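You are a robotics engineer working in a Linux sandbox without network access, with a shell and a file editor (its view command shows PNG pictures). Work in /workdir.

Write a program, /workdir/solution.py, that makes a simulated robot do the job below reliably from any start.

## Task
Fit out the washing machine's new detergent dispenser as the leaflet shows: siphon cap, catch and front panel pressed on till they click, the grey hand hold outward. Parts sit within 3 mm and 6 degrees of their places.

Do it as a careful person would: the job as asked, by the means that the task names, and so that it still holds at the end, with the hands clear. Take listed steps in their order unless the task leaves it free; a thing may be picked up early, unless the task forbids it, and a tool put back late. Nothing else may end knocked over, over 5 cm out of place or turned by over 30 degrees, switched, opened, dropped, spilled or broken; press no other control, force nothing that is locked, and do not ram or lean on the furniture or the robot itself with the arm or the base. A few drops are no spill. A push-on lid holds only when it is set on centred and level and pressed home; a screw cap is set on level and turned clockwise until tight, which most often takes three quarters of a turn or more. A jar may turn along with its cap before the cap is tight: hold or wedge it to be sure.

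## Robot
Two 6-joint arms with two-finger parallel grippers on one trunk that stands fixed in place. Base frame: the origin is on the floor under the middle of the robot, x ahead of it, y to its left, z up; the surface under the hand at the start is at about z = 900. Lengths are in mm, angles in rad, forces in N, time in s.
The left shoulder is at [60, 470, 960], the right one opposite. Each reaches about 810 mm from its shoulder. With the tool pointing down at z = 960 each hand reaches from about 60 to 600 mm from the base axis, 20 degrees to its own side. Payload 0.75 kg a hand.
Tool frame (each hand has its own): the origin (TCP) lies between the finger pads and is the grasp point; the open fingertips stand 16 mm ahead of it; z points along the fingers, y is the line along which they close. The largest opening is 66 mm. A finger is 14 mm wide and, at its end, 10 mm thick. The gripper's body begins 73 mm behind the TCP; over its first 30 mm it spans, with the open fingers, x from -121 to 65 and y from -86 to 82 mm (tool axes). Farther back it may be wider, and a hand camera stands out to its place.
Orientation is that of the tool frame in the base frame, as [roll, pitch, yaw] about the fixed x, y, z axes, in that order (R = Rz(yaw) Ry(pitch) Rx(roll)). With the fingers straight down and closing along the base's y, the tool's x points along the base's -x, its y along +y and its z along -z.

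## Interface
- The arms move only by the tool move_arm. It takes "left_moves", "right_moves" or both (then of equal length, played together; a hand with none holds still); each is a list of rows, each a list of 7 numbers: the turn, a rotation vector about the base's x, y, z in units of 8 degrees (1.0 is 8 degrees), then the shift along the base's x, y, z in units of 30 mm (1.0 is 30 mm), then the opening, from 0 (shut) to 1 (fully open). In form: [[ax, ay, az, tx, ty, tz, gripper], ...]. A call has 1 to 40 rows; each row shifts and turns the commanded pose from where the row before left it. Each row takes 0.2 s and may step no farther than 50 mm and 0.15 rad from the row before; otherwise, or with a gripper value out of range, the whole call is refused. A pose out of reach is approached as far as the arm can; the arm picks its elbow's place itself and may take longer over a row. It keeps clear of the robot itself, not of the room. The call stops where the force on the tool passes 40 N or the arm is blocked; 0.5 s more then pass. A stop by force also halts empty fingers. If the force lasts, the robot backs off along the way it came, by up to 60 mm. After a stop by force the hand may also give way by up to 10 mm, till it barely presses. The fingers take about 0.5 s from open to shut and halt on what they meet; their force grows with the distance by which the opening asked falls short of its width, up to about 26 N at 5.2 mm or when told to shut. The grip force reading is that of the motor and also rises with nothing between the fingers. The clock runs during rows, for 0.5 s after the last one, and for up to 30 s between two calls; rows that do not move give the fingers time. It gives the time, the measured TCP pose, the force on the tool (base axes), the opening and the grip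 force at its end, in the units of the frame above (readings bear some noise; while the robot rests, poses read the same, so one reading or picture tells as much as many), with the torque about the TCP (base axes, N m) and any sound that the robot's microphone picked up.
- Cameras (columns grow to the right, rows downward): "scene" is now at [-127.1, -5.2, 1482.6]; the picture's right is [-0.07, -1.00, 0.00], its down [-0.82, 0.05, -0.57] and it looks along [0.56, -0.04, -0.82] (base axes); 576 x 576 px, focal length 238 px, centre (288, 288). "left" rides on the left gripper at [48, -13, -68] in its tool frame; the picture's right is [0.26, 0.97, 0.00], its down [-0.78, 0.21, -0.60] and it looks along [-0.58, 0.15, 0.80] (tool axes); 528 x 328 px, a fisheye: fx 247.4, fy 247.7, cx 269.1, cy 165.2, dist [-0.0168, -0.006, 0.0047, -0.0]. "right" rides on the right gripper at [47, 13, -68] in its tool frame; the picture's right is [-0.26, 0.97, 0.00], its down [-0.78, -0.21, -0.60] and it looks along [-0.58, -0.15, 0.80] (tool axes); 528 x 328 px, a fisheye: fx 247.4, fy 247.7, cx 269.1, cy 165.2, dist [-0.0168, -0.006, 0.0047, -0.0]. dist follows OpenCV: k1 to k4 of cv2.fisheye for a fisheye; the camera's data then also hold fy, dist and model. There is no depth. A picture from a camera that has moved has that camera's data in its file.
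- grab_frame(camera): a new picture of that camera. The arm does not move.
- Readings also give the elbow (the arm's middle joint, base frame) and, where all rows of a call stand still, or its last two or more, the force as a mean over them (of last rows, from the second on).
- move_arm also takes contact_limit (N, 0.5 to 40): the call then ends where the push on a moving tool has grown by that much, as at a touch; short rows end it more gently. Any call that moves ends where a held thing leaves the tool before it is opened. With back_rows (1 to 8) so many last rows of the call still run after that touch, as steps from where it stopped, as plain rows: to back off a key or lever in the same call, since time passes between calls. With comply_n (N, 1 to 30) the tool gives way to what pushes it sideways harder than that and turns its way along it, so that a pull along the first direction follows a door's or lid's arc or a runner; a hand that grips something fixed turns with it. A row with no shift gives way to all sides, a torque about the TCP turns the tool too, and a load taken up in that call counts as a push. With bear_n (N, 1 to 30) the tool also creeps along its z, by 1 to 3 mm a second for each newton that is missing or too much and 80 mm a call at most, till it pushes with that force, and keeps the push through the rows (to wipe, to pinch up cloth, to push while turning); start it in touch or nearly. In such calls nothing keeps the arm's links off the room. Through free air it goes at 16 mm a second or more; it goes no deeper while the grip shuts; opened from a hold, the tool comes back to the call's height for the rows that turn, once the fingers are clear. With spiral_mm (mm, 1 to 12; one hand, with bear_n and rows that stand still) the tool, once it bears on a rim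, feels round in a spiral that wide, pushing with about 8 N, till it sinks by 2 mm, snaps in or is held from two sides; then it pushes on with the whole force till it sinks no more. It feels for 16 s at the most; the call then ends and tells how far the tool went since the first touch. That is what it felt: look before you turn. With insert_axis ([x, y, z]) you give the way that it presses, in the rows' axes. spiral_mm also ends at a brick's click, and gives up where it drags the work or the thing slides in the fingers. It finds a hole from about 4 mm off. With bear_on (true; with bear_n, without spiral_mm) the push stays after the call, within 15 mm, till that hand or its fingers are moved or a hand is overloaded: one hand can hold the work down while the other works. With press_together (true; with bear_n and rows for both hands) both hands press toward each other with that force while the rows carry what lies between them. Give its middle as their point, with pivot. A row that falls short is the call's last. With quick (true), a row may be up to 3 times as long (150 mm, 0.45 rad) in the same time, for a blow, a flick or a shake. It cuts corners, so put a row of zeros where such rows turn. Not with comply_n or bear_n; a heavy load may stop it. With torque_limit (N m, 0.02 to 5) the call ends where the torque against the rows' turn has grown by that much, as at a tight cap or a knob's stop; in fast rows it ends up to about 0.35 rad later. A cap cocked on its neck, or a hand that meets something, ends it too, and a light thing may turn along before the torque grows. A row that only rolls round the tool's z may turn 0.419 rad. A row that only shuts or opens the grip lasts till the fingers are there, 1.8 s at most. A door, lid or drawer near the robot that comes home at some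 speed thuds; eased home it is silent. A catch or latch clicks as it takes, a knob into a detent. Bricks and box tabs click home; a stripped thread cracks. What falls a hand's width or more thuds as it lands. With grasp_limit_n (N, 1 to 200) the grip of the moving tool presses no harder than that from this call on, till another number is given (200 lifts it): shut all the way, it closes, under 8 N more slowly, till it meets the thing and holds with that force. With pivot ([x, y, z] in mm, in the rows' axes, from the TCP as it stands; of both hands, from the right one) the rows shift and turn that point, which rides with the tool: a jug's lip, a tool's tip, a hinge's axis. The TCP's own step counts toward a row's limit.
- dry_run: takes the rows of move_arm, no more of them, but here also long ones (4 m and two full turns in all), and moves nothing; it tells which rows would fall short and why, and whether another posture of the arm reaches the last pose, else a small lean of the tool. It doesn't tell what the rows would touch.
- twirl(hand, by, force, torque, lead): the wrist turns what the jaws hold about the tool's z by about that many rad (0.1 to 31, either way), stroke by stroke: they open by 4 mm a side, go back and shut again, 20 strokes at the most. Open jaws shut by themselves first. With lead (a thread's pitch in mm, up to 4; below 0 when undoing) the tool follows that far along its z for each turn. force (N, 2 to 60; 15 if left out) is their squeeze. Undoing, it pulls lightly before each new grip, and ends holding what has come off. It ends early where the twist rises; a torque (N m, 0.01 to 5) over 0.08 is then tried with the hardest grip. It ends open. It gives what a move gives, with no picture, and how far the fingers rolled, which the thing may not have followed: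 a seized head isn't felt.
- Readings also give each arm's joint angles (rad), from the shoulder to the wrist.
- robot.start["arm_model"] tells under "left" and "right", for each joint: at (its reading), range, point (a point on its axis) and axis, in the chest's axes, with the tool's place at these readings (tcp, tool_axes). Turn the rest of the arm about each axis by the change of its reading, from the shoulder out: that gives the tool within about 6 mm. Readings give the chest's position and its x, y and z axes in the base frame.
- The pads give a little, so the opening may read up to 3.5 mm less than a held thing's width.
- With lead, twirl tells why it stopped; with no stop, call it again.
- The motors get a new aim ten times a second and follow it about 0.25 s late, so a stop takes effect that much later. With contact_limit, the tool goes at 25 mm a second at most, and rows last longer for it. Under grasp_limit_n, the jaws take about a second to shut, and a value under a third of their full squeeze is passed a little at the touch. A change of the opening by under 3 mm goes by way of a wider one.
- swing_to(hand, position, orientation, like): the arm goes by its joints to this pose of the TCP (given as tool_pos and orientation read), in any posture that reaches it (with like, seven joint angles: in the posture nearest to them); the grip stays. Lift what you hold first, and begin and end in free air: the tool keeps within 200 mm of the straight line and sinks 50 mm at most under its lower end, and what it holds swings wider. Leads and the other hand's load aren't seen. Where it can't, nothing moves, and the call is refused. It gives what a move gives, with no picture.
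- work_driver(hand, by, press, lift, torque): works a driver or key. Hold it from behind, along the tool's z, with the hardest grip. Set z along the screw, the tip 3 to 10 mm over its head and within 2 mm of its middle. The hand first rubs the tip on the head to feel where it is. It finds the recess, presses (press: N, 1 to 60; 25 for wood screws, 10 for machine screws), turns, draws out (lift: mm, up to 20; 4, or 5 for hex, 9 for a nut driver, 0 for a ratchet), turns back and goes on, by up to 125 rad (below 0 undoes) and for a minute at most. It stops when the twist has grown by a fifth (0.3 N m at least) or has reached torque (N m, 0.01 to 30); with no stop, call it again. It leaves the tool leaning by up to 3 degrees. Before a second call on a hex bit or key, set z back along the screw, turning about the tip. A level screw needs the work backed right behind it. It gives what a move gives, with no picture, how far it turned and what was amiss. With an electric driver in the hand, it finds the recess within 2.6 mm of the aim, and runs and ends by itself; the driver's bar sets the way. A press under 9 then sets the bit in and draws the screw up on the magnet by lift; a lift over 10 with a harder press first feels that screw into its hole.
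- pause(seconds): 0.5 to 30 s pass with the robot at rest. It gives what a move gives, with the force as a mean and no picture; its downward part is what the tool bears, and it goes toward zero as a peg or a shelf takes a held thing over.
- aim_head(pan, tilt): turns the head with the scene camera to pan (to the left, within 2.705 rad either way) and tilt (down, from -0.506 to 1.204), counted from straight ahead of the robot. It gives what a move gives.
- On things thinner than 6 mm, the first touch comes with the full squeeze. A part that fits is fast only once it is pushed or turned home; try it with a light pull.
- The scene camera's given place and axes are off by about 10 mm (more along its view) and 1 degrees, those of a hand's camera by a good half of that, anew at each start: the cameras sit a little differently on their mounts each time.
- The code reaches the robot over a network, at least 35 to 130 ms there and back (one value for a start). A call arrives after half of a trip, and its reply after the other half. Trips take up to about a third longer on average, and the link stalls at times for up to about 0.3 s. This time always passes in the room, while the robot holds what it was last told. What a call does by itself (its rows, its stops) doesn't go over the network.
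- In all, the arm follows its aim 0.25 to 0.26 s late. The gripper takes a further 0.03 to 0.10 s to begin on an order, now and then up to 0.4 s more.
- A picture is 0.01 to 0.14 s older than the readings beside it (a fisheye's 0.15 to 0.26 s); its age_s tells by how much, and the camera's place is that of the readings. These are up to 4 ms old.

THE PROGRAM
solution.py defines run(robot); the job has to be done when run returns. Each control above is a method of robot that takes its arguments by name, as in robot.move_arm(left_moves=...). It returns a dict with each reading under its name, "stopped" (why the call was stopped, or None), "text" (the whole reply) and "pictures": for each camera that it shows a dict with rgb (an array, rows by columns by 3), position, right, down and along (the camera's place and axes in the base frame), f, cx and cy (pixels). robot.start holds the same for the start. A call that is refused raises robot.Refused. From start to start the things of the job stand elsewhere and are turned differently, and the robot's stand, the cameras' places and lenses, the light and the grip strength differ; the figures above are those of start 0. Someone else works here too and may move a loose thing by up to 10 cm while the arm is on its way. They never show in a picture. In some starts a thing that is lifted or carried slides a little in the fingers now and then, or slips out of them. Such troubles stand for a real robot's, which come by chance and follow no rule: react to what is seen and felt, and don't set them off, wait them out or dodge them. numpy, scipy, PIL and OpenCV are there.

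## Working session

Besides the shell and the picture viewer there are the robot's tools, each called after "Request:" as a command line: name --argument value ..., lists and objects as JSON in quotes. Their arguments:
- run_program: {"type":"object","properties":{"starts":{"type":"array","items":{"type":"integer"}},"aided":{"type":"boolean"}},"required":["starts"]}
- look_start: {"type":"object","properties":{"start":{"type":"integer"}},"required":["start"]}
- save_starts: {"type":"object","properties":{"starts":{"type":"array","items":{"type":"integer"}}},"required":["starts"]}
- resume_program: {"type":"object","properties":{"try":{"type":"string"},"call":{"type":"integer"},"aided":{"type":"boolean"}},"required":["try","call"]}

Start 0 reads:
time_s: 0.0
left_tool_pos: [396.7, 469.4, 1117.6]
left_orientation: [3.14, -0.01, -3.141]
left_contact_force: [-0.3, 0.4, -0.8]
left_torque: [-0.01, -0.04, -0.03]
left_opening: 66.0
left_gripper_force: 0.1
left_joint angles: [0.003, -0.052, 0.0, 1.44, -0.002, 1.765, 0.002]
left_elbow: [101.9, 468.7, 1265.0]
right_tool_pos: [288.2, -206.0, 1121.9]
right_orientation: [-3.135, -0.007, -3.14]
right_contact_force: [0.5, -0.3, -0.2]
right_torque: [-0.06, 0.02, -0.01]
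right_opening: 66.0
right_gripper_force: 0.1
right_joint angles: [0.859, -0.007, 0.0, 1.372, 0.0, 1.787, 0.855]
right_elbow: [99.0, -426.1, 1258.0]
chest position: [-0.1, -0.0, 960.1]
chest axes: [[1.0, -0.0002, 0.0], [0.0002, 1.0, 0.0], [0.0, 0.0, 1.0]]
head pan, tilt: [-0.066, 0.969]
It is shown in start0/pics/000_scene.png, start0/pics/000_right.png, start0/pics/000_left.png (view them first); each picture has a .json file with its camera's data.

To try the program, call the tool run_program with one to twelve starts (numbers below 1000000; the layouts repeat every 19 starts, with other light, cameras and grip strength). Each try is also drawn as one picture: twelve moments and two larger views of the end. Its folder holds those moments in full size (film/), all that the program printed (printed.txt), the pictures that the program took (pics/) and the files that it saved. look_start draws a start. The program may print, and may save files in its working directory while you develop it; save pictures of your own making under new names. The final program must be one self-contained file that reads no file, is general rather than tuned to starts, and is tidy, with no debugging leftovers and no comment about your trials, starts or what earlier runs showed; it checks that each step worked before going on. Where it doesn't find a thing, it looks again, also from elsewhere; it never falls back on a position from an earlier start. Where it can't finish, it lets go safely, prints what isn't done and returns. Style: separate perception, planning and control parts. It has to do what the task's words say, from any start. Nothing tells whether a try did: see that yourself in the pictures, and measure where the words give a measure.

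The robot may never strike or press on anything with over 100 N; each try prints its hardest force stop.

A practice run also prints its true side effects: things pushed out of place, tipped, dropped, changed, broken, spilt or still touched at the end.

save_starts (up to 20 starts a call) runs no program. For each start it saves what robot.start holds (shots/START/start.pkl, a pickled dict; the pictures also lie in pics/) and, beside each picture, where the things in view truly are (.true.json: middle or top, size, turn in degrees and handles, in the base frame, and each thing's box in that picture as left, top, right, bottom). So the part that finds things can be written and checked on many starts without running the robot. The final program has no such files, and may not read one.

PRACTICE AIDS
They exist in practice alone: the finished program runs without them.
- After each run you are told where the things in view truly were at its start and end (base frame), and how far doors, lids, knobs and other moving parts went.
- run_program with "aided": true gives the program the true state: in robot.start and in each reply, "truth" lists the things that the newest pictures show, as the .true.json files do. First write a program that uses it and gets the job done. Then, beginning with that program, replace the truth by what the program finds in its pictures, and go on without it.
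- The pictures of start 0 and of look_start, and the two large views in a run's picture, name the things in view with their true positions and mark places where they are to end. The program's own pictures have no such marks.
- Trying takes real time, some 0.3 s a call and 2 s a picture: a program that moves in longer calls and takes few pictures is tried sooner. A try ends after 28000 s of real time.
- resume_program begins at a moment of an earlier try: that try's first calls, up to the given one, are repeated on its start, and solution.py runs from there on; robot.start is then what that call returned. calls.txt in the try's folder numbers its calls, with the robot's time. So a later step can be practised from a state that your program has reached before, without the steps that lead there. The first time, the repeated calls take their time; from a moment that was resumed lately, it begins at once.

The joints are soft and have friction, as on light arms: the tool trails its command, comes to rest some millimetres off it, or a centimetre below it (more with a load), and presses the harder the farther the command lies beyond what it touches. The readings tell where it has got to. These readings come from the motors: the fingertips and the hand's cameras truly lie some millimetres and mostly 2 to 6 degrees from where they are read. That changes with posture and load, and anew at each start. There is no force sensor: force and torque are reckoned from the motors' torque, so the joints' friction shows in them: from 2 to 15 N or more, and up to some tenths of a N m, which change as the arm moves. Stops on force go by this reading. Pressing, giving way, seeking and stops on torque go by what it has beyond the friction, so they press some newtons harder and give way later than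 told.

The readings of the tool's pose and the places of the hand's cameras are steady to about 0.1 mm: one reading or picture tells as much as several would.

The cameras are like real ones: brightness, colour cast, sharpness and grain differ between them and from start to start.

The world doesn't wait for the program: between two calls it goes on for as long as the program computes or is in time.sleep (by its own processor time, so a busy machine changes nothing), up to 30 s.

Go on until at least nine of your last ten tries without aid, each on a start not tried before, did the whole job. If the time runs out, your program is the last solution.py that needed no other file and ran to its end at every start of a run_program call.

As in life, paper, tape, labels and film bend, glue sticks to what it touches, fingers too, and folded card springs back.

```bash
cd /workdir; ls -laR . | head -50; cat start0/pics/*.json; nproc; free -g; python3 -V; pip list 2>/dev/null
```

```text
.:
total 16
drwxr-xr-x  4 agent agent 4096 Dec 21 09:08 .
drwxr-xr-x 22 root  root  4096 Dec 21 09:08 ..
drwxr-xr-x  2 agent agent 4096 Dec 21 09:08 pics
drwxr-xr-x  3 agent agent 4096 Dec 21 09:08 start0

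./pics:
total 8
drwxr-xr-x 2 agent agent 4096 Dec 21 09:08 .
drwxr-xr-x 4 agent agent 4096 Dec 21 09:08 ..

./start0:
total 12
drwxr-xr-x 3 agent agent 4096 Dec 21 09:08 .
drwxr-xr-x 4 agent agent 4096 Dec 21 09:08 ..
drwxr-xr-x 2 agent agent 4096 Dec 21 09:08 pics

./start0/pics:
total 992
drwxr-xr-x 2 agent agent   4096 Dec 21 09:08 .
drwxr-xr-x 3 agent agent   4096 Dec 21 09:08 ..
-rw-r--r-- 1 agent agent    268 Jan  1  1970 000_left.json
-rw-r--r-- 1 agent agent 246941 Jan  1  1970 000_left.png
-rw-r--r-- 1 agent agent    273 Jan  1  1970 000_right.json
-rw-r--r-- 1 agent agent 253051 Jan  1  1970 000_right.png
-rw-r--r-- 1 agent agent    197 Jan  1  1970 000_scene.json
-rw-r--r-- 1 agent agent 491358 Jan  1  1970 000_scene.png
{"position": [349.4, 455.8, 1186.2], "right": [-0.2554, 0.9668, 0.0035], "down": [0.7817, 0.2044, 0.5892], "along": [0.5689, 0.1532, -0.808], "f": 247.4, "cx": 269.1, "cy": 165.2, "fy": 247.7, "dist": [-0.0168, -0.006, 0.0047, -0.0], "model": "fisheye", "age_s": 0.21}{"position": [241.9, -192.3, 1190.2], "right": [0.2548, 0.9669, -0.0094], "down": [0.7802, -0.1998, 0.5927], "along": [0.5713, -0.1584, -0.8053], "f": 247.4, "cx": 269.1, "cy": 165.2, "fy": 247.7, "dist": [-0.0168, -0.006, 0.0047, -0.0], "model": "fisheye", "age_s": 0.172}{"position": [-127.1, -5.2, 1482.6], "right": [-0.0658, -0.9978, 0.0], "down": [-0.8225, 0.0542, -0.5662], "along": [0.5649, -0.0372, -0.8243], "f": 237.7, "cx": 288.0, "cy": 288.0, "age_s": 0.039}2
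               total        used        free      shared  buff/cache   available
Mem:               3           0           3           0           0           3
Swap:              0           0           0
Python 3.13.15
```

View /workdir/start0/pics/000_scene.png

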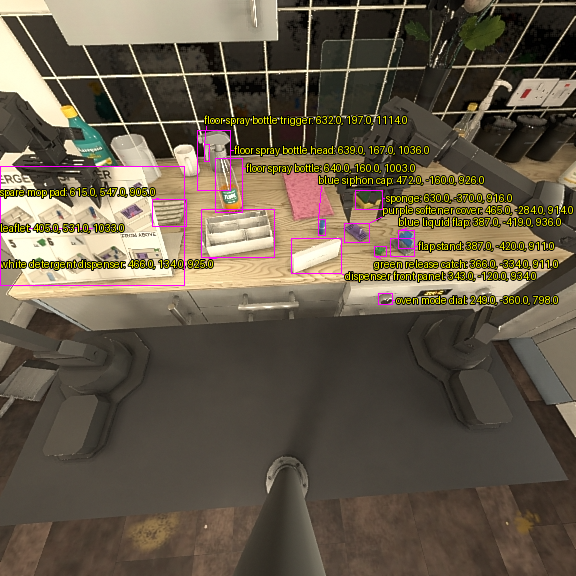

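View /workdir/start0/pics/000_right.png

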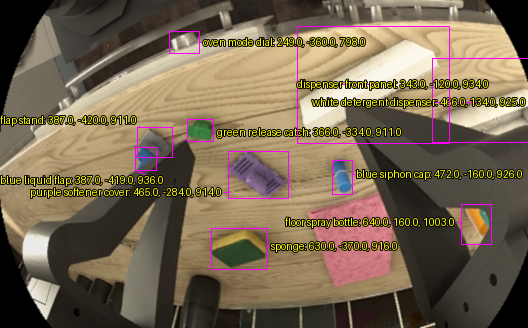

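View /workdir/start0/pics/000_left.png

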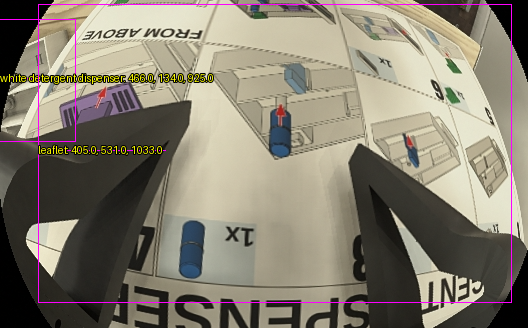

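Request:
save_starts --starts '[0,1,2,3,4,5,6,7,8,9,10,11,12,13,14,15,16,17,18]'

```text
shots/0: start.pkl, pics/000_scene.true.json, pics/000_right.true.json, pics/000_left.true.json
shots/1: start.pkl, pics/000_scene.true.json, pics/000_right.true.json, pics/000_left.true.json
shots/2: start.pkl, pics/000_scene.true.json, pics/000_right.true.json, pics/000_left.true.json
shots/3: start.pkl, pics/000_scene.true.json, pics/000_right.true.json, pics/000_left.true.json
shots/4: start.pkl, pics/000_scene.true.json, pics/000_right.true.json, pics/000_left.true.json
shots/5: start.pkl, pics/000_scene.true.json, pics/000_right.true.json, pics/000_left.true.json
shots/6: start.pkl, pics/000_scene.true.json, pics/000_right.true.json, pics/000_left.true.json
shots/7: start.pkl, pics/000_scene.true.json, pics/000_right.true.json, pics/000_left.true.json
shots/8: start.pkl, pics/000_scene.true.json, pics/000_right.true.json, pics/000_left.true.json
shots/9: start.pkl, pics/000_scene.true.json, pics/000_right.true.json, pics/000_left.true.json
shots/10: start.pkl, pics/000_scene.true.json, pics/000_right.true.json, pics/000_left.true.json
shots/11: start.pkl, pics/000_scene.true.json, pics/000_right.true.json, pics/000_left.true.json
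shots/12: start.pkl, pics/000_scene.true.json, pics/000_right.true.json, pics/000_left.true.json
shots/13: start.pkl, pics/000_scene.true.json, pics/000_right.true.json, pics/000_left.true.json
shots/14: start.pkl, pics/000_scene.true.json, pics/000_right.true.json, pics/000_left.true.json
shots/15: start.pkl, pics/000_scene.true.json, pics/000_right.true.json, pics/000_left.true.json
shots/16: start.pkl, pics/000_scene.true.json, pics/000_right.true.json, pics/000_left.true.json
shots/17: start.pkl, pics/000_scene.true.json, pics/000_right.true.json, pics/000_left.true.json
shots/18: start.pkl, pics/000_scene.true.json, pics/000_right.true.json, pics/000_left.true.json
```

Request:
look_start --start 1

```text
time_s: 0.0
left_tool_pos: [284.9, 57.1, 1120.7]
left_orientation: [3.131, -0.005, 3.14]
left_contact_force: [1.2, -2.2, 0.8]
left_torque: [0.03, 0.01, 0.03]
left_opening: 65.9
left_gripper_force: 0.1
left_joint angles: [1.073, 0.531, 0.0, 0.585, 0.0, 2.039, 1.07]
left_elbow: [155.6, 290.9, 1188.1]
right_tool_pos: [293.4, -198.3, 1122.0]
right_orientation: [-3.133, -0.007, 3.142]
right_contact_force: [0.1, -0.4, -0.6]
right_torque: [-0.01, -0.05, 0.01]
right_opening: 66.1
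right_gripper_force: 0.0
right_joint angles: [0.86, 0.026, 0.0, 1.332, 0.0, 1.794, 0.86]
right_elbow: [105.3, -420.7, 1260.3]
chest position: [0.1, -0.1, 960.2]
chest axes: [[1.0, -0.0002, 0.0], [0.0002, 1.0, 0.0], [0.0, 0.0, 1.0]]
head pan, tilt: [-0.222, 0.691]
pictures: runs/002_start1/pics/000_scene.png, runs/002_start1/pics/000_right.png, runs/002_start1/pics/000_left.png
```

```bash
cd /workdir; ls -la shots/0 shots/0/pics; cat shots/0/pics/000_scene.true.json; echo; python3 -c "
import pickle
d=pickle.load(open('shots/0/start.pkl','rb'))
for k,v in d.items():
    if k=='pictures':
        for c,p in v.items(): print(c,{a:(b if a!='rgb' else b.shape) for a,b in p.items()})
    else: print(k,v)
"; python3 -c "import cv2,scipy,numpy,PIL; print(cv2.__version__,scipy.__version__,numpy.__version__,PIL.__version__)"; which gcc g++ cc; python3 -c "import matplotlib"; python3 -c "import torch"; python3 -c "import sklearn"; python3 -c "import numba"
```

```text
shots/0:
total 2004
drwxr-xr-x  3 agent agent    4096 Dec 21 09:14 .
drwxr-xr-x 21 agent agent    4096 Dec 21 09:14 ..
drwxr-xr-x  2 agent agent    4096 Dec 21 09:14 pics
-rw-r--r--  1 agent agent 2039382 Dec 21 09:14 start.pkl

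shots/0/pics:
total 980
drwxr-xr-x 2 agent agent   4096 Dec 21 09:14 .
drwxr-xr-x 3 agent agent   4096 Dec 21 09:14 ..
-rw-r--r-- 1 agent agent    268 Jan  1  1970 000_left.json
-rw-r--r-- 1 agent agent 246685 Jan  1  1970 000_left.png
-rw-r--r-- 1 agent agent   2381 Jan  1  1970 000_left.true.json
-rw-r--r-- 1 agent agent    273 Jan  1  1970 000_right.json
-rw-r--r-- 1 agent agent 237378 Jan  1  1970 000_right.png
-rw-r--r-- 1 agent agent   2615 Jan  1  1970 000_right.true.json
-rw-r--r-- 1 agent agent    197 Jan  1  1970 000_scene.json
-rw-r--r-- 1 agent agent 479958 Jan  1  1970 000_scene.png
-rw-r--r-- 1 agent agent   2733 Jan  1  1970 000_scene.true.json
{"time_s": 0.0, "things": [{"name": "white detergent dispenser", "centre": [466.0, 134.0, 925.0], "size": [236.0, 140.0, 51.0], "yaw": -81.0, "tilt": 0, "foot_top_z": [900.0, 951.0], "box": [201, 209, 274, 257]}, {"name": "blue liquid flap", "centre": [387.0, -419.0, 936.0], "size": [10.0, 52.0, 60.0], "yaw": -62.0, "tilt": 1, "foot_top_z": [906.0, 966.0], "box": [398, 230, 414, 248]}, {"name": "purple softener cover", "centre": [465.0, -284.0, 914.0], "size": [80.0, 46.0, 28.0], "yaw": -147.0, "tilt": 0, "foot_top_z": [900.0, 928.0], "box": [344, 223, 369, 242]}, {"name": "blue siphon cap", "centre": [472.0, -160.0, 926.0], "size": [19.0, 19.0, 52.0], "yaw": -77.0, "tilt": 0, "foot_top_z": [900.0, 952.0], "box": [318, 219, 325, 235]}, {"name": "green release catch", "centre": [366.0, -334.0, 911.0], "size": [34.0, 17.0, 22.0], "yaw": -116.0, "tilt": 0, "foot_top_z": [900.0, 922.0], "box": [374, 246, 386, 256]}, {"name": "dispenser front panel", "centre": [343.0, -120.0, 934.0], "size": [26.0, 160.0, 68.0], "yaw": -158.0, "tilt": 0, "foot_top_z": [900.0, 968.0], "box": [291, 238, 341, 273]}, {"name": "leaflet", "centre":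 [405.0, 531.0, 1033.0], "size": [420.0, 193.0, 265.0], "yaw": -89.0, "tilt": 0, "foot_top_z": [900.0, 1165.0], "box": [0, 166, 184, 285]}, {"name": "spare mop pad", "centre": [615.0, 547.0, 905.0], "corners": [[683.0, 344.0, 905.0], [666.0, 751.0, 906.0], [538.0, 752.0, 905.0], [556.0, 345.0, 905.0]], "top_z": 906.0, "box": [152, 199, 186, 226]}, {"name": "flap stand", "centre": [387.0, -420.0, 911.0], "size": [44.0, 70.0, 22.0], "yaw": -62.0, "tilt": 0, "foot_top_z": [900.0, 922.0], "box": [390, 238, 414, 256]}, {"name": "oven mode dial", "centre": [249.0, -360.0, 798.0], "handles": [[246.0, -360.0, 798.0]], "moves": "turns", "axis": [1.0, 0.0, 0.0], "pivot": [260.0, -360.0, 798.0], "now": 0.0, "shut_open": [0.0, 270.0], "box": [378, 293, 392, 304]}, {"name": "floor spray bottle trigger", "centre": [632.0, 197.0, 1114.0], "handles": [[631.0, 203.0, 1105.0]], "moves": "turns", "axis": [-0.98, -0.21, 0.0], "pivot": [633.0, 191.0, 1135.0], "now": -0.0, "shut_open": [0.0, 20.0], "box": [204, 144, 209, 161]}, {"name": "floor spray bottle head", "centre": [639.0, 167.0, 1036.0], "size": [92.0, 33.0, 248.0], "yaw": -78.0, "tilt": 0, "foot_top_z": [912.0, 1160.0], "box": [197, 130, 230, 190]}, {"name": "floor spray bottle", "centre": [640.0, 160.0, 1003.0], "size": [75.0, 75.0, 207.0], "yaw": -78.0, "tilt": 0, "foot_top_z": [900.0, 1107.0], "box": [215, 158, 242, 212]}, {"name": "sponge", "centre": [630.0, -370.0, 916.0], "corners": [[673.0, -402.0, 903.0], [643.0, -318.0, 903.0], [586.0, -338.0, 917.0], [617.0, -422.0, 929.0]], "top_z": 932.0, "box": [355, 190, 382, 209]}]}
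stopped None
text time_s: 0.0
left_tool_pos: [396.7, 469.4, 1117.6]
left_orientation: [3.14, -0.01, -3.141]
left_contact_force: [-0.3, 0.4, -0.8]
left_torque: [-0.01, -0.04, -0.03]
left_opening: 66.0
left_gripper_force: 0.1
left_joint angles: [0.003, -0.052, 0.0, 1.44, -0.002, 1.765, 0.002]
left_elbow: [101.9, 468.7, 1265.0]
right_tool_pos: [288.2, -206.0, 1121.9]
right_orientation: [-3.135, -0.007, -3.14]
right_contact_force: [0.5, -0.3, -0.2]
right_torque: [-0.06, 0.02, -0.01]
right_opening: 66.0
right_gripper_force: 0.1
right_joint angles: [0.859, -0.007, 0.0, 1.372, 0.0, 1.787, 0.855]
right_elbow: [99.0, -426.1, 1258.0]
chest position: [-0.1, -0.0, 960.1]
chest axes: [[1.0, -0.0002, 0.0], [0.0002, 1.0, 0.0], [0.0, 0.0, 1.0]]
head pan, tilt: [-0.066, 0.969]
time_s 0.0
left_tool_pos [396.7, 469.4, 1117.6]
left_orientation [3.14, -0.01, -3.141]
left_contact_force [-0.3, 0.4, -0.8]
left_torque [-0.01, -0.04, -0.03]
left_opening 66.0
left_gripper_force 0.1
left_joint angles [0.003, -0.052, 0.0, 1.44, -0.002, 1.765, 0.002]
left_elbow [101.9, 468.7, 1265.0]
right_tool_pos [288.2, -206.0, 1121.9]
right_orientation [-3.135, -0.007, -3.14]
right_contact_force [0.5, -0.3, -0.2]
right_torque [-0.06, 0.02, -0.01]
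right_opening 66.0
right_gripper_force 0.1
right_joint angles [0.859, -0.007, 0.0, 1.372, 0.0, 1.787, 0.855]
right_elbow [99.0, -426.1, 1258.0]
chest position [-0.1, -0.0, 960.1]
chest axes [[1.0, -0.0002, 0.0], [0.0002, 1.0, 0.0], [0.0, 0.0, 1.0]]
head pan, tilt [-0.066, 0.969]
scene {'position': array([-127.1,   -5.2, 1482.6]), 'right': array([-0.0658, -0.9978,  0.    ]), 'down': array([-0.8225,  0.0542, -0.5662]), 'along': array([ 0.5649, -0.0372, -0.8243]), 'f': 237.7, 'cx': 288.0, 'cy': 288.0, 'age_s': 0.039, 'rgb': (576, 576, 3)}
right {'position': array([ 241.9, -192.3, 1190.2]), 'right': array([ 0.2548,  0.9669, -0.0094]), 'down': array([ 0.7802, -0.1998,  0.5927]), 'along': array([ 0.5713, -0.1584, -0.8053]), 'f': 247.4, 'cx': 269.1, 'cy': 165.2, 'fy': 247.7, 'dist': array([-0.0168, -0.006 ,  0.0047, -0.    ]), 'model': 'fisheye', 'age_s': 0.172, 'rgb': (328, 528, 3)}
left {'position': array([ 349.4,  455.8, 1186.2]), 'right': array([-0.2554,  0.9668,  0.0035]), 'down': array([0.7817, 0.2044, 0.5892]), 'along': array([ 0.5689,  0.1532, -0.808 ]), 'f': 247.4, 'cx': 269.1, 'cy': 165.2, 'fy': 247.7, 'dist': array([-0.0168, -0.006 ,  0.0047, -0.    ]), 'model': 'fisheye', 'age_s': 0.21, 'rgb': (328, 528, 3)}
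arm_model {'left': {'at': [0.00262, -0.05271, 0.0, 1.44007, -0.0014, 1.7647, 0.0014], 'range': [[-3.05433, 3.05433], [-1.81514, 1.22173], [0.0, 0.0], [0.03491, 3.10669], [-3.05433, 3.05433], [-1.8326, 2.19911], [-3.05433, 3.05433]], 'point': [[60.0, 470.0, -48.1], [60.0, 470.0, 0.0], [60.0, 470.0, 0.0], [103.6, 469.9, 302.7], [300.3, 469.4, 339.2], [398.6, 469.1, 357.5], [397.5, 469.3, 252.7]], 'axis': [[0.0, 0.0, -1.0], [0.0026, 1.0, 0.0], [0.0, 0.0, 0.0], [0.0026, 1.0, 0.0], [-0.9832, 0.0026, -0.1825], [0.0024, 1.0, 0.0014], [0.0104, -0.0014, 0.9999]], 'slides': [False, False, False, False, False, False, False], 'tcp': [396.6, 469.4, 157.7], 'tool_axes': [[-1.0, 0.0002, 0.0097], [0.0002, 1.0, 0.0014], [-0.0097, 0.0014, -1.0]]}, 'right': {'at': [0.85818, -0.00646, 0.0, 1.37183, 0.0007, 1.78687, 0.85573], 'range': [[-3.05433, 3.05433], [-1.81514, 1.22173], [0.0, 0.0], [0.03491, 3.10669], [-3.05433, 3.05433], [-1.8326, 2.19911], [-3.05433, 3.05433]], 'point': [[60.0, -470.0, -48.0], [60.0, -470.0, 0.0], [60.0, -470.0, 0.0], [97.7, -426.4, 300.4], [225.7, -278.3, 341.2], [289.7, -204.2, 361.6], [288.9, -205.0, 256.8]], 'axis': [[0.0, 0.0, 1.0], [-0.7566, 0.6538, 0.0], [0.0, 0.0, 0.0], [-0.7566, 0.6538, 0.0], [0.6401, 0.7407, 0.2039], [-0.7567, 0.6537, 0.0007], [-0.0075, -0.0076, -0.9999]], 'slides': [False, False, False, False, False, False, False], 'tcp': [288.3, -205.7, 161.8], 'tool_axes': [[-1.0, -0.0017, 0.0067], [-0.0018, 1.0, -0.0076], [-0.0067, -0.0076, -0.9999]]}}
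4.12.0 1.16.1 2.3.5 12.3.0which: no gcc in (/usr/local/sbin:/usr/local/bin:/usr/sbin:/usr/bin:/sbin:/bin)
which: no g++ in (/usr/local/sbin:/usr/local/bin:/usr/sbin:/usr/bin:/sbin:/bin)
which: no cc in (/usr/local/sbin:/usr/local/bin:/usr/sbin:/usr/bin:/sbin:/bin)
Traceback (most recent call last):
  File "<string>", line 1, in <module>
    import matplotlib
ModuleNotFoundError: No module named 'matplotlib'
Traceback (most recent call last):
  File "<string>", line 1, in <module>
    import torch
ModuleNotFoundError: No module named 'torch'
Traceback (most recent call last):
  File "<string>", line 1, in <module>
    import sklearn
ModuleNotFoundError: No module named 'sklearn'
Traceback (most recent call last):
  File "<string>", line 1, in <module>
    import numba
ModuleNotFoundError: No module named 'numba'
```

View /workdir/runs/002_start1/pics/000_scene.png

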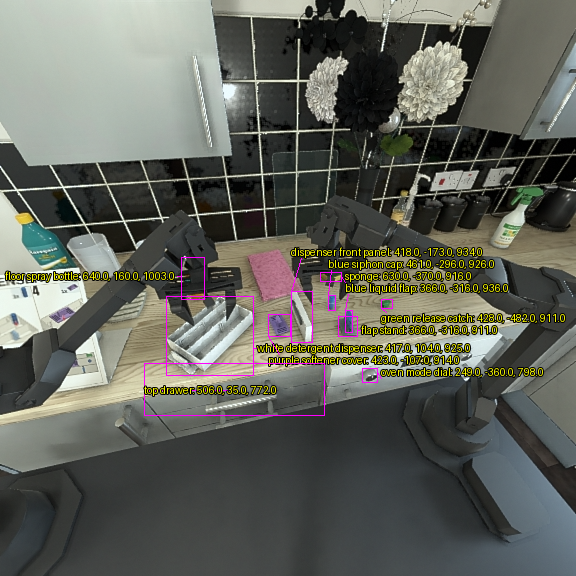

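```bash
cd /workdir; mkdir -p dev view; cat > dev/summ.py <<'E'
import json,pickle,glob,numpy as np,cv2
names=['white detergent dispenser','dispenser front panel','blue siphon cap','green release catch','purple softener cover','blue liquid flap','flap stand','leaflet']
tiles=[]
for s in range(19):
    T={}
    for c in ['scene','left','right']:
        for t in json.load(open(f'shots/{s}/pics/000_{c}.true.json'))['things']: T[t['name']]=t
    d=pickle.load(open(f'shots/{s}/start.pkl','rb'))
    print(s,'L',d['left_tool_pos'],'R',d['right_tool_pos'],d['head pan, tilt'],d['chest position'], d['pictures']['scene']['position'],d['pictures']['scene']['f'])
    for n in names:
        if n in T: print('    ',n,T[n]['centre'],T[n]['size'],T[n]['yaw'],T[n]['tilt'])
    print('     others',[(n,T[n]['centre']) for n in T if n not in names])
    tiles.append(d['pictures']['scene']['rgb'][:,:,::-1])
tiles.append(np.zeros_like(tiles[0]))
for k in range(4):
    t=tiles[k*6:(k+1)*6]
    while len(t)<6:t.append(np.zeros_like(tiles[0]))
    cv2.imwrite(f'view/scenes{k}.png',np.vstack([np.hstack(t[:3]),np.hstack(t[3:])]))
E
python3 dev/summ.py
```

```text
0 L [396.7, 469.4, 1117.6] R [288.2, -206.0, 1121.9] [-0.066, 0.969] [-0.1, -0.0, 960.1] [-127.1   -5.2 1482.6] 237.7
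     white detergent dispenser [466.0, 134.0, 925.0] [236.0, 140.0, 51.0] -81.0 0
     dispenser front panel [343.0, -120.0, 934.0] [26.0, 160.0, 68.0] -158.0 0
     blue siphon cap [472.0, -160.0, 926.0] [19.0, 19.0, 52.0] -77.0 0
     green release catch [366.0, -334.0, 911.0] [34.0, 17.0, 22.0] -116.0 0
     purple softener cover [465.0, -284.0, 914.0] [80.0, 46.0, 28.0] -147.0 0
     blue liquid flap [387.0, -419.0, 936.0] [10.0, 52.0, 60.0] -62.0 1
     flap stand [387.0, -420.0, 911.0] [44.0, 70.0, 22.0] -62.0 0
     leaflet [405.0, 531.0, 1033.0] [420.0, 193.0, 265.0] -89.0 0
     others [('spare mop pad', [615.0, 547.0, 905.0]), ('oven mode dial', [249.0, -360.0, 798.0]), ('floor spray bottle trigger', [632.0, 197.0, 1114.0]), ('floor spray bottle head', [639.0, 167.0, 1036.0]), ('floor spray bottle', [640.0, 160.0, 1003.0]), ('sponge', [630.0, -370.0, 916.0])]
1 L [284.9, 57.1, 1120.7] R [293.4, -198.3, 1122.0] [-0.222, 0.691] [0.1, -0.1, 960.2] [-112.5  -21.3 1507.3] 241.6
     white detergent dispenser [417.0, 104.0, 925.0] [236.0, 140.0, 51.0] -45.0 0
     dispenser front panel [418.0, -173.0, 934.0] [26.0, 160.0, 68.0] -87.0 0
     blue siphon cap [461.0, -296.0, 926.0] [19.0, 19.0, 52.0] -82.0 0
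     green release catch [428.0, -482.0, 911.0] [34.0, 17.0, 22.0] 95.0 0
     purple softener cover [423.0, -107.0, 914.0] [80.0, 46.0, 28.0] 11.0 0
     blue liquid flap [366.0, -316.0, 936.0] [10.0, 52.0, 60.0] -99.0 1
     flap stand [366.0, -316.0, 911.0] [44.0, 70.0, 22.0] -99.0 0
     others [('oven mode dial', [249.0, -360.0, 798.0]), ('floor spray bottle head', [639.0, 167.0, 1036.0]), ('floor spray bottle trigger', [632.0, 197.0, 1114.0]), ('floor spray bottle', [640.0, 160.0, 1003.0]), ('top drawer', [506.0, 35.0, 772.0]), ('sponge', [630.0, -370.0, 916.0])]
2 L [275.4, 92.7, 1120.9] R [252.6, -657.5, 1111.3] [-0.052, 0.609] [-0.3, 0.0, 959.9] [-106.7   -5.2 1515.3] 242.2
     white detergent dispenser [461.0, 164.0, 925.0] [236.0, 140.0, 51.0] 71.0 0
     dispenser front panel [401.0, -164.0, 934.0] [26.0, 160.0, 68.0] -100.0 0
     blue siphon cap [414.0, -242.0, 926.0] [19.0, 19.0, 52.0] -70.0 0
     green release catch [359.0, -313.0, 911.0] [34.0, 17.0, 22.0] -61.0 0
     purple softener cover [485.0, -70.0, 914.0] [80.0, 46.0, 28.0] 112.0 0
     blue liquid flap [419.0, -383.0, 936.0] [10.0, 52.0, 60.0] -101.0 1
     flap stand [418.0, -384.0, 911.0] [44.0, 70.0, 22.0] -101.0 0
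     others [('oven temperature dial', [249.0, -700.0, 798.0]), ('floor spray bottle head', [639.0, 167.0, 1036.0]), ('floor spray bottle trigger', [632.0, 197.0, 1114.0]), ('floor spray bottle', [640.0, 160.0, 1003.0]), ('top drawer', [506.0, 35.0, 772.0]), ('teaspoon', [615.0, -660.0, 907.0]), ('oven mode dial', [249.0, -360.0, 798.0])]
3 L [272.8, 98.7, 1120.6] R [276.8, -86.4, 1121.1] [-0.026, 0.857] [-0.0, 0.2, 960.1] [-119.3   -2.3 1492. ] 258.3
     white detergent dispenser [461.0, 250.0, 925.0] [236.0, 140.0, 51.0] -100.0 0
     dispenser front panel [407.0, 0.0, 934.0] [26.0, 160.0, 68.0] -116.0 0
     blue siphon cap [325.0, -92.0, 926.0] [19.0, 19.0, 52.0] -84.0 0
     green release catch [380.0, -202.0, 911.0] [34.0, 17.0, 22.0] -105.0 0
     purple softener cover [422.0, -278.0, 914.0] [80.0, 46.0, 28.0] 83.0 0
     blue liquid flap [399.0, -390.0, 936.0] [10.0, 52.0, 60.0] -118.0 1
     flap stand [398.0, -390.0, 911.0] [44.0, 70.0, 22.0] -118.0 0
     others [('floor spray bottle head', [639.0, 217.0, 1036.0]), ('floor spray bottle trigger', [632.0, 247.0, 1114.0]), ('oven mode dial', [249.0, -310.0, 798.0]), ('floor spray bottle', [640.0, 210.0, 1003.0]), ('top drawer', [506.0, 85.0, 772.0])]
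4 L [265.3, 117.6, 1151.3] R [308.5, -174.9, 1122.0] [-0.19, 0.618] [0.0, -0.0, 960.0] [-108.6  -18.9 1514.4] 250.4
     white detergent dispenser [442.0, 136.0, 925.0] [236.0, 140.0, 51.0] -86.0 0
     dispenser front panel [412.0, -143.0, 934.0] [26.0, 160.0, 68.0] -112.0 0
     blue siphon cap [472.0, -289.0, 926.0] [19.0, 19.0, 52.0] -116.0 0
     green release catch [371.0, -335.0, 911.0] [34.0, 17.0, 22.0] -53.0 0
     purple softener cover [397.0, -37.0, 914.0] [80.0, 46.0, 28.0] -15.0 0
     blue liquid flap [364.0, -404.0, 936.0] [10.0, 52.0, 60.0] -80.0 1
     flap stand [364.0, -404.0, 911.0] [44.0, 70.0, 22.0] -80.0 0
     others [('floor spray bottle trigger', [632.0, 197.0, 1114.0]), ('floor spray bottle head', [639.0, 167.0, 1036.0]), ('oven mode dial', [249.0, -360.0, 798.0]), ('floor spray bottle', [640.0, 160.0, 1003.0]), ('sponge', [630.0, -370.0, 916.0]), ('microfibre cloth', [700.0, -130.0, 906.0])]
5 L [277.1, 87.7, 1120.6] R [311.0, -169.6, 1121.3] [-0.101, 0.81] [0.0, -0.0, 960.0] [-116.8   -9.1 1496.2] 292.1
     white detergent dispenser [524.0, 182.0, 925.0] [236.0, 140.0, 51.0] 14.0 0
     dispenser front panel [556.0, -70.0, 934.0] [26.0, 160.0, 68.0] -94.0 0
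     blue siphon cap [445.0, -187.0, 926.0] [19.0, 19.0, 52.0] 69.0 0
     green release catch [496.0, -234.0, 911.0] [34.0, 17.0, 22.0] -88.0 0
     purple softener cover [474.0, -350.0, 914.0] [80.0, 46.0, 28.0] 116.0 0
     blue liquid flap [593.0, -220.0, 936.0] [10.0, 52.0, 60.0] -98.0 1
     flap stand [593.0, -220.0, 911.0] [44.0, 70.0, 22.0] -98.0 0
     others [('oven mode dial', [349.0, -310.0, 798.0])]
6 L [302.0, 185.1, 1121.9] R [268.5, -110.5, 1120.9] [-0.024, 0.946] [0.0, 0.0, 960.0] [-125.2   -1.9 1484.4] 240.2
     white detergent dispenser [450.0, 274.0, 925.0] [236.0, 140.0, 51.0] -2.0 0
     dispenser front panel [385.0, 56.0, 934.0] [26.0, 160.0, 68.0] 125.0 0
     blue siphon cap [431.0, -120.0, 926.0] [19.0, 19.0, 52.0] -80.0 0
     green release catch [362.0, -255.0, 911.0] [34.0, 17.0, 22.0] -67.0 0
     purple softener cover [474.0, -198.0, 914.0] [80.0, 46.0, 28.0] 85.0 0
     blue liquid flap [420.0, -332.0, 936.0] [10.0, 52.0, 60.0] -106.0 1
     flap stand [420.0, -332.0, 911.0] [44.0, 70.0, 22.0] -106.0 0
     others [('floor spray bottle head', [639.0, 267.0, 1036.0]), ('floor spray bottle trigger', [632.0, 297.0, 1114.0]), ('oven mode dial', [249.0, -260.0, 798.0]), ('floor spray bottle', [640.0, 260.0, 1003.0]), ('top drawer', [506.0, 135.0, 772.0]), ('sponge', [630.0, -270.0, 916.0])]
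7 L [270.9, 105.8, 1121.3] R [302.4, -184.7, 1121.9] [-0.094, 0.654] [-0.2, 0.1, 959.9] [-106.3   -9.4 1508.9] 232.0
     white detergent dispenser [455.0, 130.0, 925.0] [236.0, 140.0, 51.0] 112.0 0
     dispenser front panel [395.0, -194.0, 934.0] [26.0, 160.0, 68.0] 81.0 0
     blue siphon cap [369.0, -260.0, 926.0] [19.0, 19.0, 52.0] -79.0 0
     green release catch [369.0, -349.0, 911.0] [34.0, 17.0, 22.0] -58.0 0
     purple softener cover [456.0, -80.0, 914.0] [80.0, 46.0, 28.0] 6.0 0
     blue liquid flap [500.0, -399.0, 936.0] [10.0, 52.0, 60.0] -95.0 1
     flap stand [500.0, -399.0, 911.0] [44.0, 70.0, 22.0] -95.0 0
     leaflet [408.0, 513.0, 1033.0] [420.0, 193.0, 265.0] -92.0 0
     others [('floor spray bottle trigger', [632.0, 197.0, 1114.0]), ('floor spray bottle head', [639.0, 167.0, 1036.0]), ('oven mode dial', [249.0, -360.0, 798.0]), ('floor spray bottle', [640.0, 160.0, 1003.0]), ('top drawer', [506.0, 35.0, 772.0]), ('sponge', [630.0, -370.0, 916.0])]
8 L [259.1, 130.3, 1121.6] R [281.5, -70.5, 1121.2] [0.026, 0.972] [0.0, 0.0, 960.0] [-127.2    2.1 1482.3] 263.3
     white detergent dispenser [432.0, 278.0, 925.0] [236.0, 140.0, 51.0] -9.0 0
     dispenser front panel [456.0, 48.0, 934.0] [26.0, 160.0, 68.0] 32.0 0
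     blue siphon cap [455.0, -122.0, 926.0] [19.0, 19.0, 52.0] -121.0 0
     green release catch [317.0, -97.0, 911.0] [34.0, 17.0, 22.0] -83.0 0
     purple softener cover [463.0, -214.0, 914.0] [80.0, 46.0, 28.0] 93.0 0
     blue liquid flap [509.0, -309.0, 936.0] [10.0, 52.0, 60.0] -107.0 1
     flap stand [509.0, -309.0, 911.0] [44.0, 70.0, 22.0] -107.0 0
     others [('oven mode dial', [249.0, -260.0, 798.0]), ('floor spray bottle head', [639.0, 267.0, 1036.0]), ('floor spray bottle trigger', [632.0, 297.0, 1114.0]), ('top drawer', [506.0, 135.0, 772.0]), ('floor spray bottle', [640.0, 260.0, 1003.0]), ('sponge', [630.0, -270.0, 916.0])]
9 L [281.6, 69.0, 1119.6] R [304.4, -181.4, 1144.1] [-0.225, 0.949] [0.0, -0.0, 960.0] [-127.5  -18.1 1484.1] 232.0
     white detergent dispenser [453.0, 76.0, 925.0] [236.0, 140.0, 51.0] -81.0 0
     dispenser front panel [405.0, -149.0, 934.0] [26.0, 160.0, 68.0] -32.0 0
     blue siphon cap [537.0, -249.0, 926.0] [19.0, 19.0, 52.0] 129.0 0
     green release catch [385.0, -327.0, 911.0] [34.0, 17.0, 22.0] -61.0 0
     purple softener cover [548.0, -126.0, 914.0] [80.0, 46.0, 28.0] -94.0 0
     blue liquid flap [562.0, -444.0, 936.0] [10.0, 52.0, 60.0] -99.0 1
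     flap stand [562.0, -444.0, 911.0] [44.0, 70.0, 22.0] -99.0 0
     leaflet [464.0, 449.0, 1033.0] [420.0, 193.0, 265.0] -86.0 0
     others [('floor spray bottle trigger', [682.0, 97.0, 1114.0]), ('floor spray bottle head', [689.0, 67.0, 1036.0]), ('floor spray bottle', [690.0, 60.0, 1003.0]), ('oven mode dial', [299.0, -460.0, 798.0])]
10 L [295.0, 196.2, 1154.2] R [287.0, -44.6, 1119.5] [0.063, 0.808] [-0.2, -0.1, 960.1] [-116.5    5.7 1496.2] 283.9
     white detergent dispenser [439.0, 248.0, 925.0] [236.0, 140.0, 51.0] 124.0 0
     dispenser front panel [456.0, -30.0, 934.0] [26.0, 160.0, 68.0] -67.0 0
     blue siphon cap [318.0, 2.0, 926.0] [19.0, 19.0, 52.0] -5.0 0
     green release catch [404.0, -170.0, 911.0] [34.0, 17.0, 22.0] -111.0 0
     purple softener cover [424.0, 64.0, 914.0] [80.0, 46.0, 28.0] 9.0 0
     blue liquid flap [518.0, -318.0, 936.0] [10.0, 52.0, 60.0] -58.0 1
     flap stand [519.0, -319.0, 911.0] [44.0, 70.0, 22.0] -58.0 0
     others [('floor spray bottle head', [639.0, 267.0, 1036.0]), ('floor spray bottle trigger', [632.0, 297.0, 1114.0]), ('oven mode dial', [249.0, -260.0, 798.0]), ('floor spray bottle', [640.0, 260.0, 1003.0]), ('top drawer', [506.0, 135.0, 772.0])]
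11 L [276.4, 87.7, 1120.1] R [226.2, -680.6, 1114.6] [-0.147, 0.89] [0.0, -0.1, 960.1] [-122.3  -12.5 1489.2] 254.8
     white detergent dispenser [509.0, 155.0, 925.0] [236.0, 140.0, 51.0] -85.0 0
     dispenser front panel [510.0, -214.0, 934.0] [26.0, 160.0, 68.0] 78.0 0
     blue siphon cap [532.0, -272.0, 926.0] [19.0, 19.0, 52.0] -99.0 0
     green release catch [459.0, -526.0, 911.0] [34.0, 17.0, 22.0] 110.0 0
     purple softener cover [430.0, -72.0, 914.0] [80.0, 46.0, 28.0] 137.0 0
     blue liquid flap [466.0, -410.0, 936.0] [10.0, 52.0, 60.0] -119.0 1
     flap stand [465.0, -411.0, 911.0] [44.0, 70.0, 22.0] -119.0 0
     others [('oven temperature dial', [299.0, -750.0, 798.0]), ('floor spray bottle trigger', [682.0, 147.0, 1114.0]), ('floor spray bottle head', [689.0, 117.0, 1036.0]), ('oven mode dial', [299.0, -410.0, 798.0]), ('floor spray bottle', [690.0, 110.0, 1003.0])]
12 L [273.7, 98.1, 1121.5] R [298.6, -189.7, 1122.3] [-0.12, 0.717] [-0.1, 0.1, 960.1] [-112.1  -11.4 1504.9] 240.7
     white detergent dispenser [451.0, 130.0, 925.0] [236.0, 140.0, 51.0] -83.0 0
     dispenser front panel [413.0, -92.0, 934.0] [26.0, 160.0, 68.0] -59.0 0
     blue siphon cap [478.0, -255.0, 926.0] [19.0, 19.0, 52.0] -172.0 0
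     green release catch [385.0, -202.0, 911.0] [34.0, 17.0, 22.0] -59.0 0
     purple softener cover [482.0, -200.0, 914.0] [80.0, 46.0, 28.0] 174.0 0
     blue liquid flap [345.0, -437.0, 936.0] [10.0, 52.0, 60.0] -94.0 1
     flap stand [345.0, -438.0, 911.0] [44.0, 70.0, 22.0] -94.0 0
     others [('oven mode dial', [249.0, -360.0, 798.0]), ('floor spray bottle head', [639.0, 167.0, 1036.0]), ('floor spray bottle trigger', [632.0, 197.0, 1114.0]), ('floor spray bottle', [640.0, 160.0, 1003.0]), ('top drawer', [506.0, 35.0, 772.0]), ('sponge', [630.0, -370.0, 916.0])]
13 L [237.9, 670.8, 1115.0] R [273.9, -632.5, 1114.2] [0.089, 0.705] [-0.2, 0.1, 960.1] [-111.2    8.5 1505.9] 216.8
     white detergent dispenser [577.0, 274.0, 925.0] [236.0, 140.0, 51.0] 107.0 0
     dispenser front panel [550.0, 83.0, 934.0] [26.0, 160.0, 68.0] -103.0 0
     blue siphon cap [520.0, -217.0, 926.0] [19.0, 19.0, 52.0] -104.0 0
     green release catch [428.0, -238.0, 911.0] [34.0, 17.0, 22.0] -27.0 0
     purple softener cover [557.0, -111.0, 914.0] [80.0, 46.0, 28.0] 42.0 0
     blue liquid flap [446.0, -329.0, 936.0] [10.0, 52.0, 60.0] -81.0 1
     flap stand [446.0, -330.0, 911.0] [44.0, 70.0, 22.0] -81.0 0
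     leaflet [532.0, 669.0, 1033.0] [420.0, 193.0, 265.0] -89.0 0
     others [('oven temperature dial', [349.0, -600.0, 798.0])]
14 L [397.0, 469.7, 1117.8] R [287.6, -207.6, 1122.0] [-0.298, 0.716] [0.0, -0.0, 960.0] [-115.6  -28.1 1504.9] 244.7
     white detergent dispenser [423.0, 51.0, 925.0] [236.0, 140.0, 51.0] -172.0 0
     dispenser front panel [416.0, -230.0, 934.0] [26.0, 160.0, 68.0] -77.0 0
     blue siphon cap [328.0, -174.0, 926.0] [19.0, 19.0, 52.0] -93.0 0
     green release catch [446.0, -382.0, 911.0] [34.0, 17.0, 22.0] -97.0 0
     purple softener cover [421.0, -122.0, 914.0] [80.0, 46.0, 28.0] 14.0 0
     blue liquid flap [342.0, -469.0, 936.0] [10.0, 52.0, 60.0] -106.0 1
     flap stand [342.0, -469.0, 911.0] [44.0, 70.0, 22.0] -106.0 0
     leaflet [439.0, 407.0, 1033.0] [420.0, 193.0, 265.0] -91.0 0
     others [('spare mop pad', [615.0, 497.0, 905.0]), ('oven mode dial', [249.0, -410.0, 798.0]), ('floor spray bottle trigger', [632.0, 147.0, 1114.0]), ('floor spray bottle head', [639.0, 117.0, 1036.0])]
15 L [300.9, 470.1, 1157.9] R [289.4, -204.6, 1148.0] [-0.253, 0.824] [0.0, -0.1, 959.9] [-120.2  -22.5 1494.9] 242.1
     white detergent dispenser [431.0, 58.0, 925.0] [236.0, 140.0, 51.0] -174.0 0
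     dispenser front panel [439.0, -137.0, 934.0] [26.0, 160.0, 68.0] 122.0 0
     blue siphon cap [494.0, -253.0, 926.0] [19.0, 19.0, 52.0] -82.0 0
     green release catch [332.0, -287.0, 911.0] [34.0, 17.0, 22.0] 15.0 0
     purple softener cover [502.0, -328.0, 914.0] [80.0, 46.0, 28.0] 27.0 0
     blue liquid flap [472.0, -542.0, 936.0] [10.0, 52.0, 60.0] -109.0 1
     leaflet [415.0, 405.0, 1033.0] [420.0, 193.0, 265.0] -91.0 0
     others [('spare mop pad', [615.0, 447.0, 905.0]), ('oven mode dial', [249.0, -460.0, 798.0]), ('floor spray bottle head', [639.0, 67.0, 1036.0])]
16 L [263.9, 121.0, 1146.0] R [265.6, -642.8, 1115.1] [0.122, 0.977] [-0.0, 0.2, 960.0] [-128.1    9.7 1481.8] 224.1
     white detergent dispenser [473.0, 275.0, 925.0] [236.0, 140.0, 51.0] 108.0 0
     dispenser front panel [491.0, 17.0, 934.0] [26.0, 160.0, 68.0] 115.0 0
     blue siphon cap [485.0, -104.0, 926.0] [19.0, 19.0, 52.0] -99.0 0
     green release catch [494.0, -194.0, 911.0] [34.0, 17.0, 22.0] -105.0 0
     purple softener cover [367.0, -278.0, 914.0] [80.0, 46.0, 28.0] 116.0 0
     blue liquid flap [490.0, -275.0, 936.0] [10.0, 52.0, 60.0] -66.0 1
     others [('oven temperature dial', [299.0, -550.0, 798.0])]
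17 L [396.9, 469.6, 1117.8] R [327.5, -260.7, 1122.1] [-0.202, 0.738] [0.0, 0.1, 959.9] [-114.4  -18.9 1502.7] 297.1
     white detergent dispenser [419.0, 119.0, 925.0] [236.0, 140.0, 51.0] 74.0 0
     dispenser front panel [394.0, -111.0, 934.0] [26.0, 160.0, 68.0] -174.0 0
     blue siphon cap [441.0, -335.0, 926.0] [19.0, 19.0, 52.0] -99.0 0
     green release catch [385.0, -287.0, 911.0] [34.0, 17.0, 22.0] -91.0 0
     purple softener cover [346.0, -493.0, 914.0] [80.0, 46.0, 28.0] 102.0 0
     blue liquid flap [471.0, -483.0, 936.0] [10.0, 52.0, 60.0] -115.0 1
     flap stand [471.0, -483.0, 911.0] [44.0, 70.0, 22.0] -115.0 0
     leaflet [416.0, 512.0, 1033.0] [420.0, 193.0, 265.0] -93.0 0
     others [('spare mop pad', [615.0, 497.0, 905.0]), ('oven mode dial', [249.0, -410.0, 798.0]), ('sponge', [630.0, -420.0, 916.0]), ('floor spray bottle trigger', [632.0, 147.0, 1114.0]), ('floor spray bottle head', [639.0, 117.0, 1036.0]), ('microfibre cloth', [700.0, -180.0, 906.0])]
18 L [276.3, 87.5, 1120.6] R [235.3, -673.4, 1115.2] [-0.042, 0.892] [0.0, -0.1, 959.9] [-121.6   -3.6 1488.9] 268.6
     white detergent dispenser [471.0, 162.0, 925.0] [236.0, 140.0, 51.0] -22.0 0
     dispenser front panel [470.0, -68.0, 934.0] [26.0, 160.0, 68.0] 96.0 0
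     blue siphon cap [490.0, -180.0, 926.0] [19.0, 19.0, 52.0] 40.0 0
     green release catch [430.0, -167.0, 911.0] [34.0, 17.0, 22.0] -92.0 0
     purple softener cover [484.0, -374.0, 914.0] [80.0, 46.0, 28.0] 178.0 0
     blue liquid flap [507.0, -309.0, 936.0] [10.0, 52.0, 60.0] -93.0 1
     others [('oven temperature dial', [299.0, -650.0, 798.0]), ('floor spray bottle head', [689.0, 217.0, 1036.0]), ('floor spray bottle trigger', [682.0, 247.0, 1114.0]), ('top drawer', [556.0, 85.0, 772.0])]
```

View /workdir/view/scenes0.png

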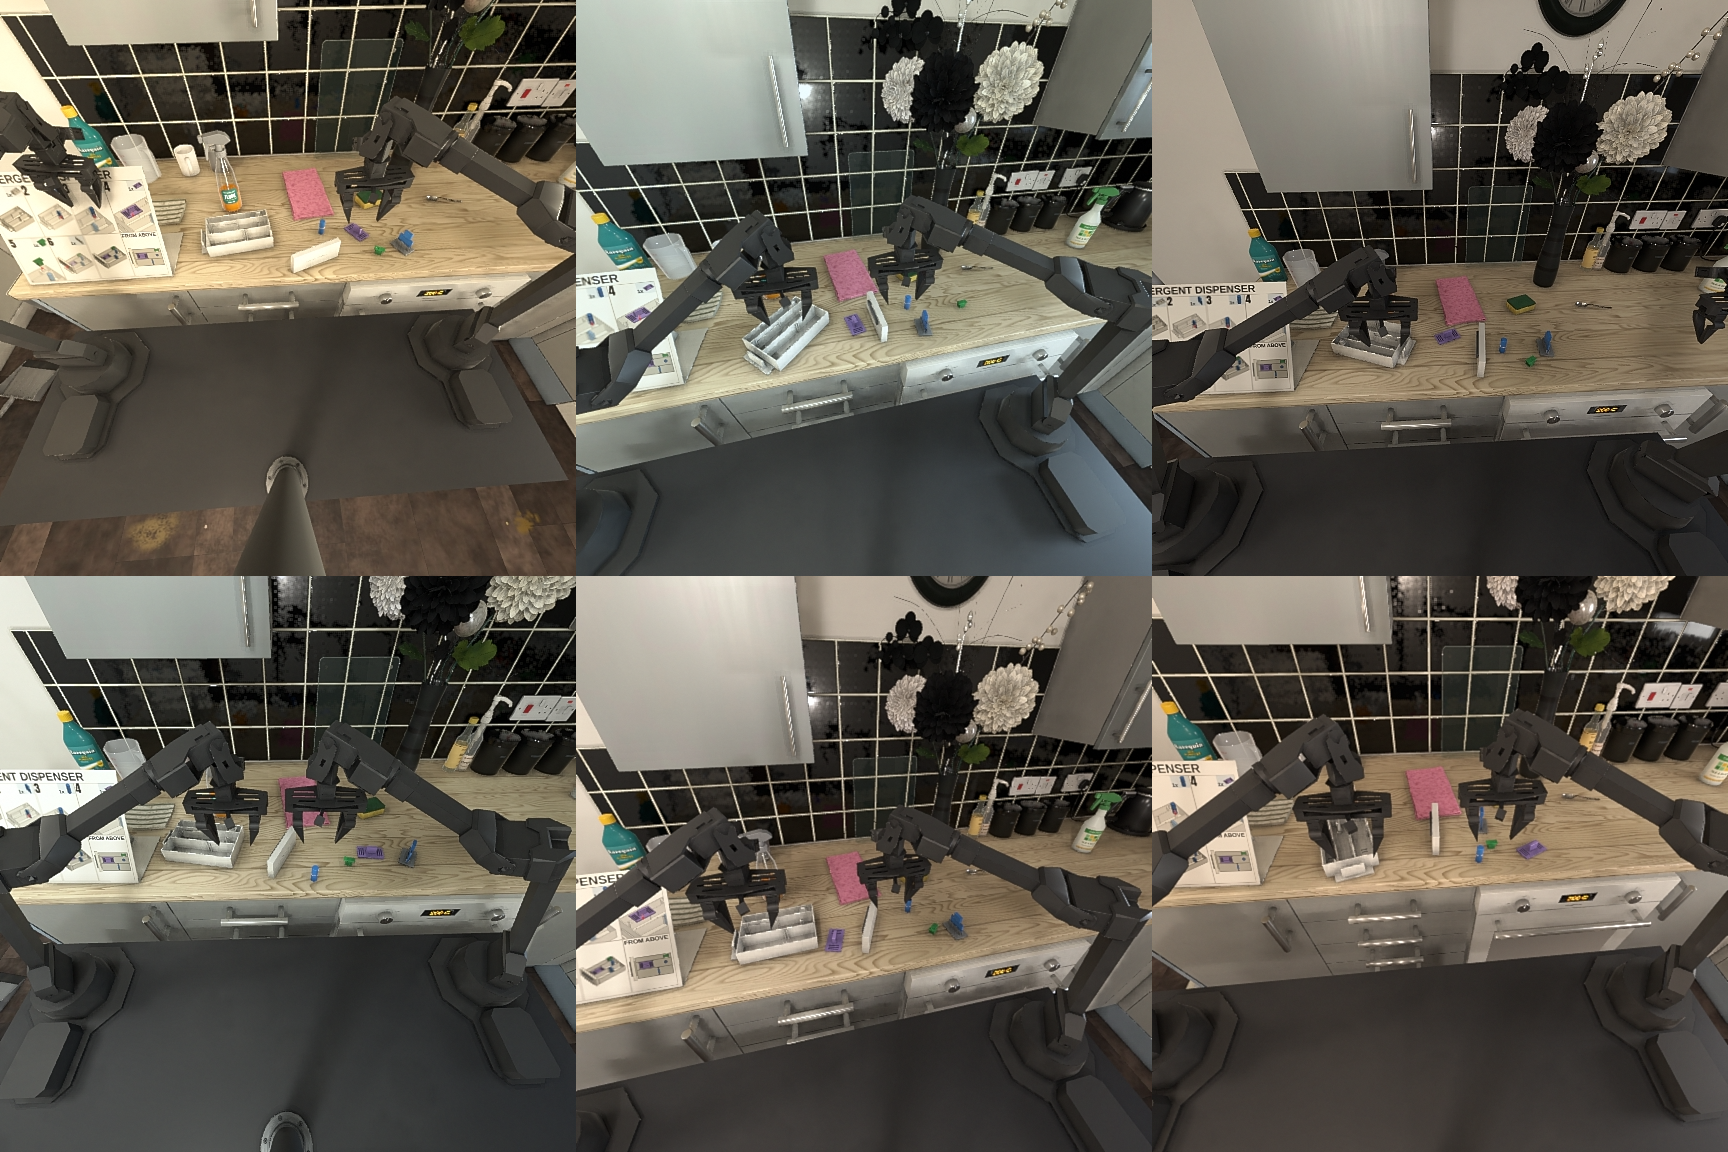

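```bash
cd /workdir; cat > dev/v1.py <<'E'
import pickle,numpy as np,cv2
t=[]
for s in [0,14,15,17]:
    d=pickle.load(open(f'shots/{s}/start.pkl','rb'))
    t.append(cv2.resize(d['pictures']['left']['rgb'][::-1,::-1,::-1],None,fx=1.7,fy=1.7,interpolation=cv2.INTER_CUBIC))
cv2.imwrite('view/a.png',np.vstack([np.hstack(t[:2]),np.hstack(t[2:])]))
E
python3 dev/v1.py
```

```text
(no output)
```

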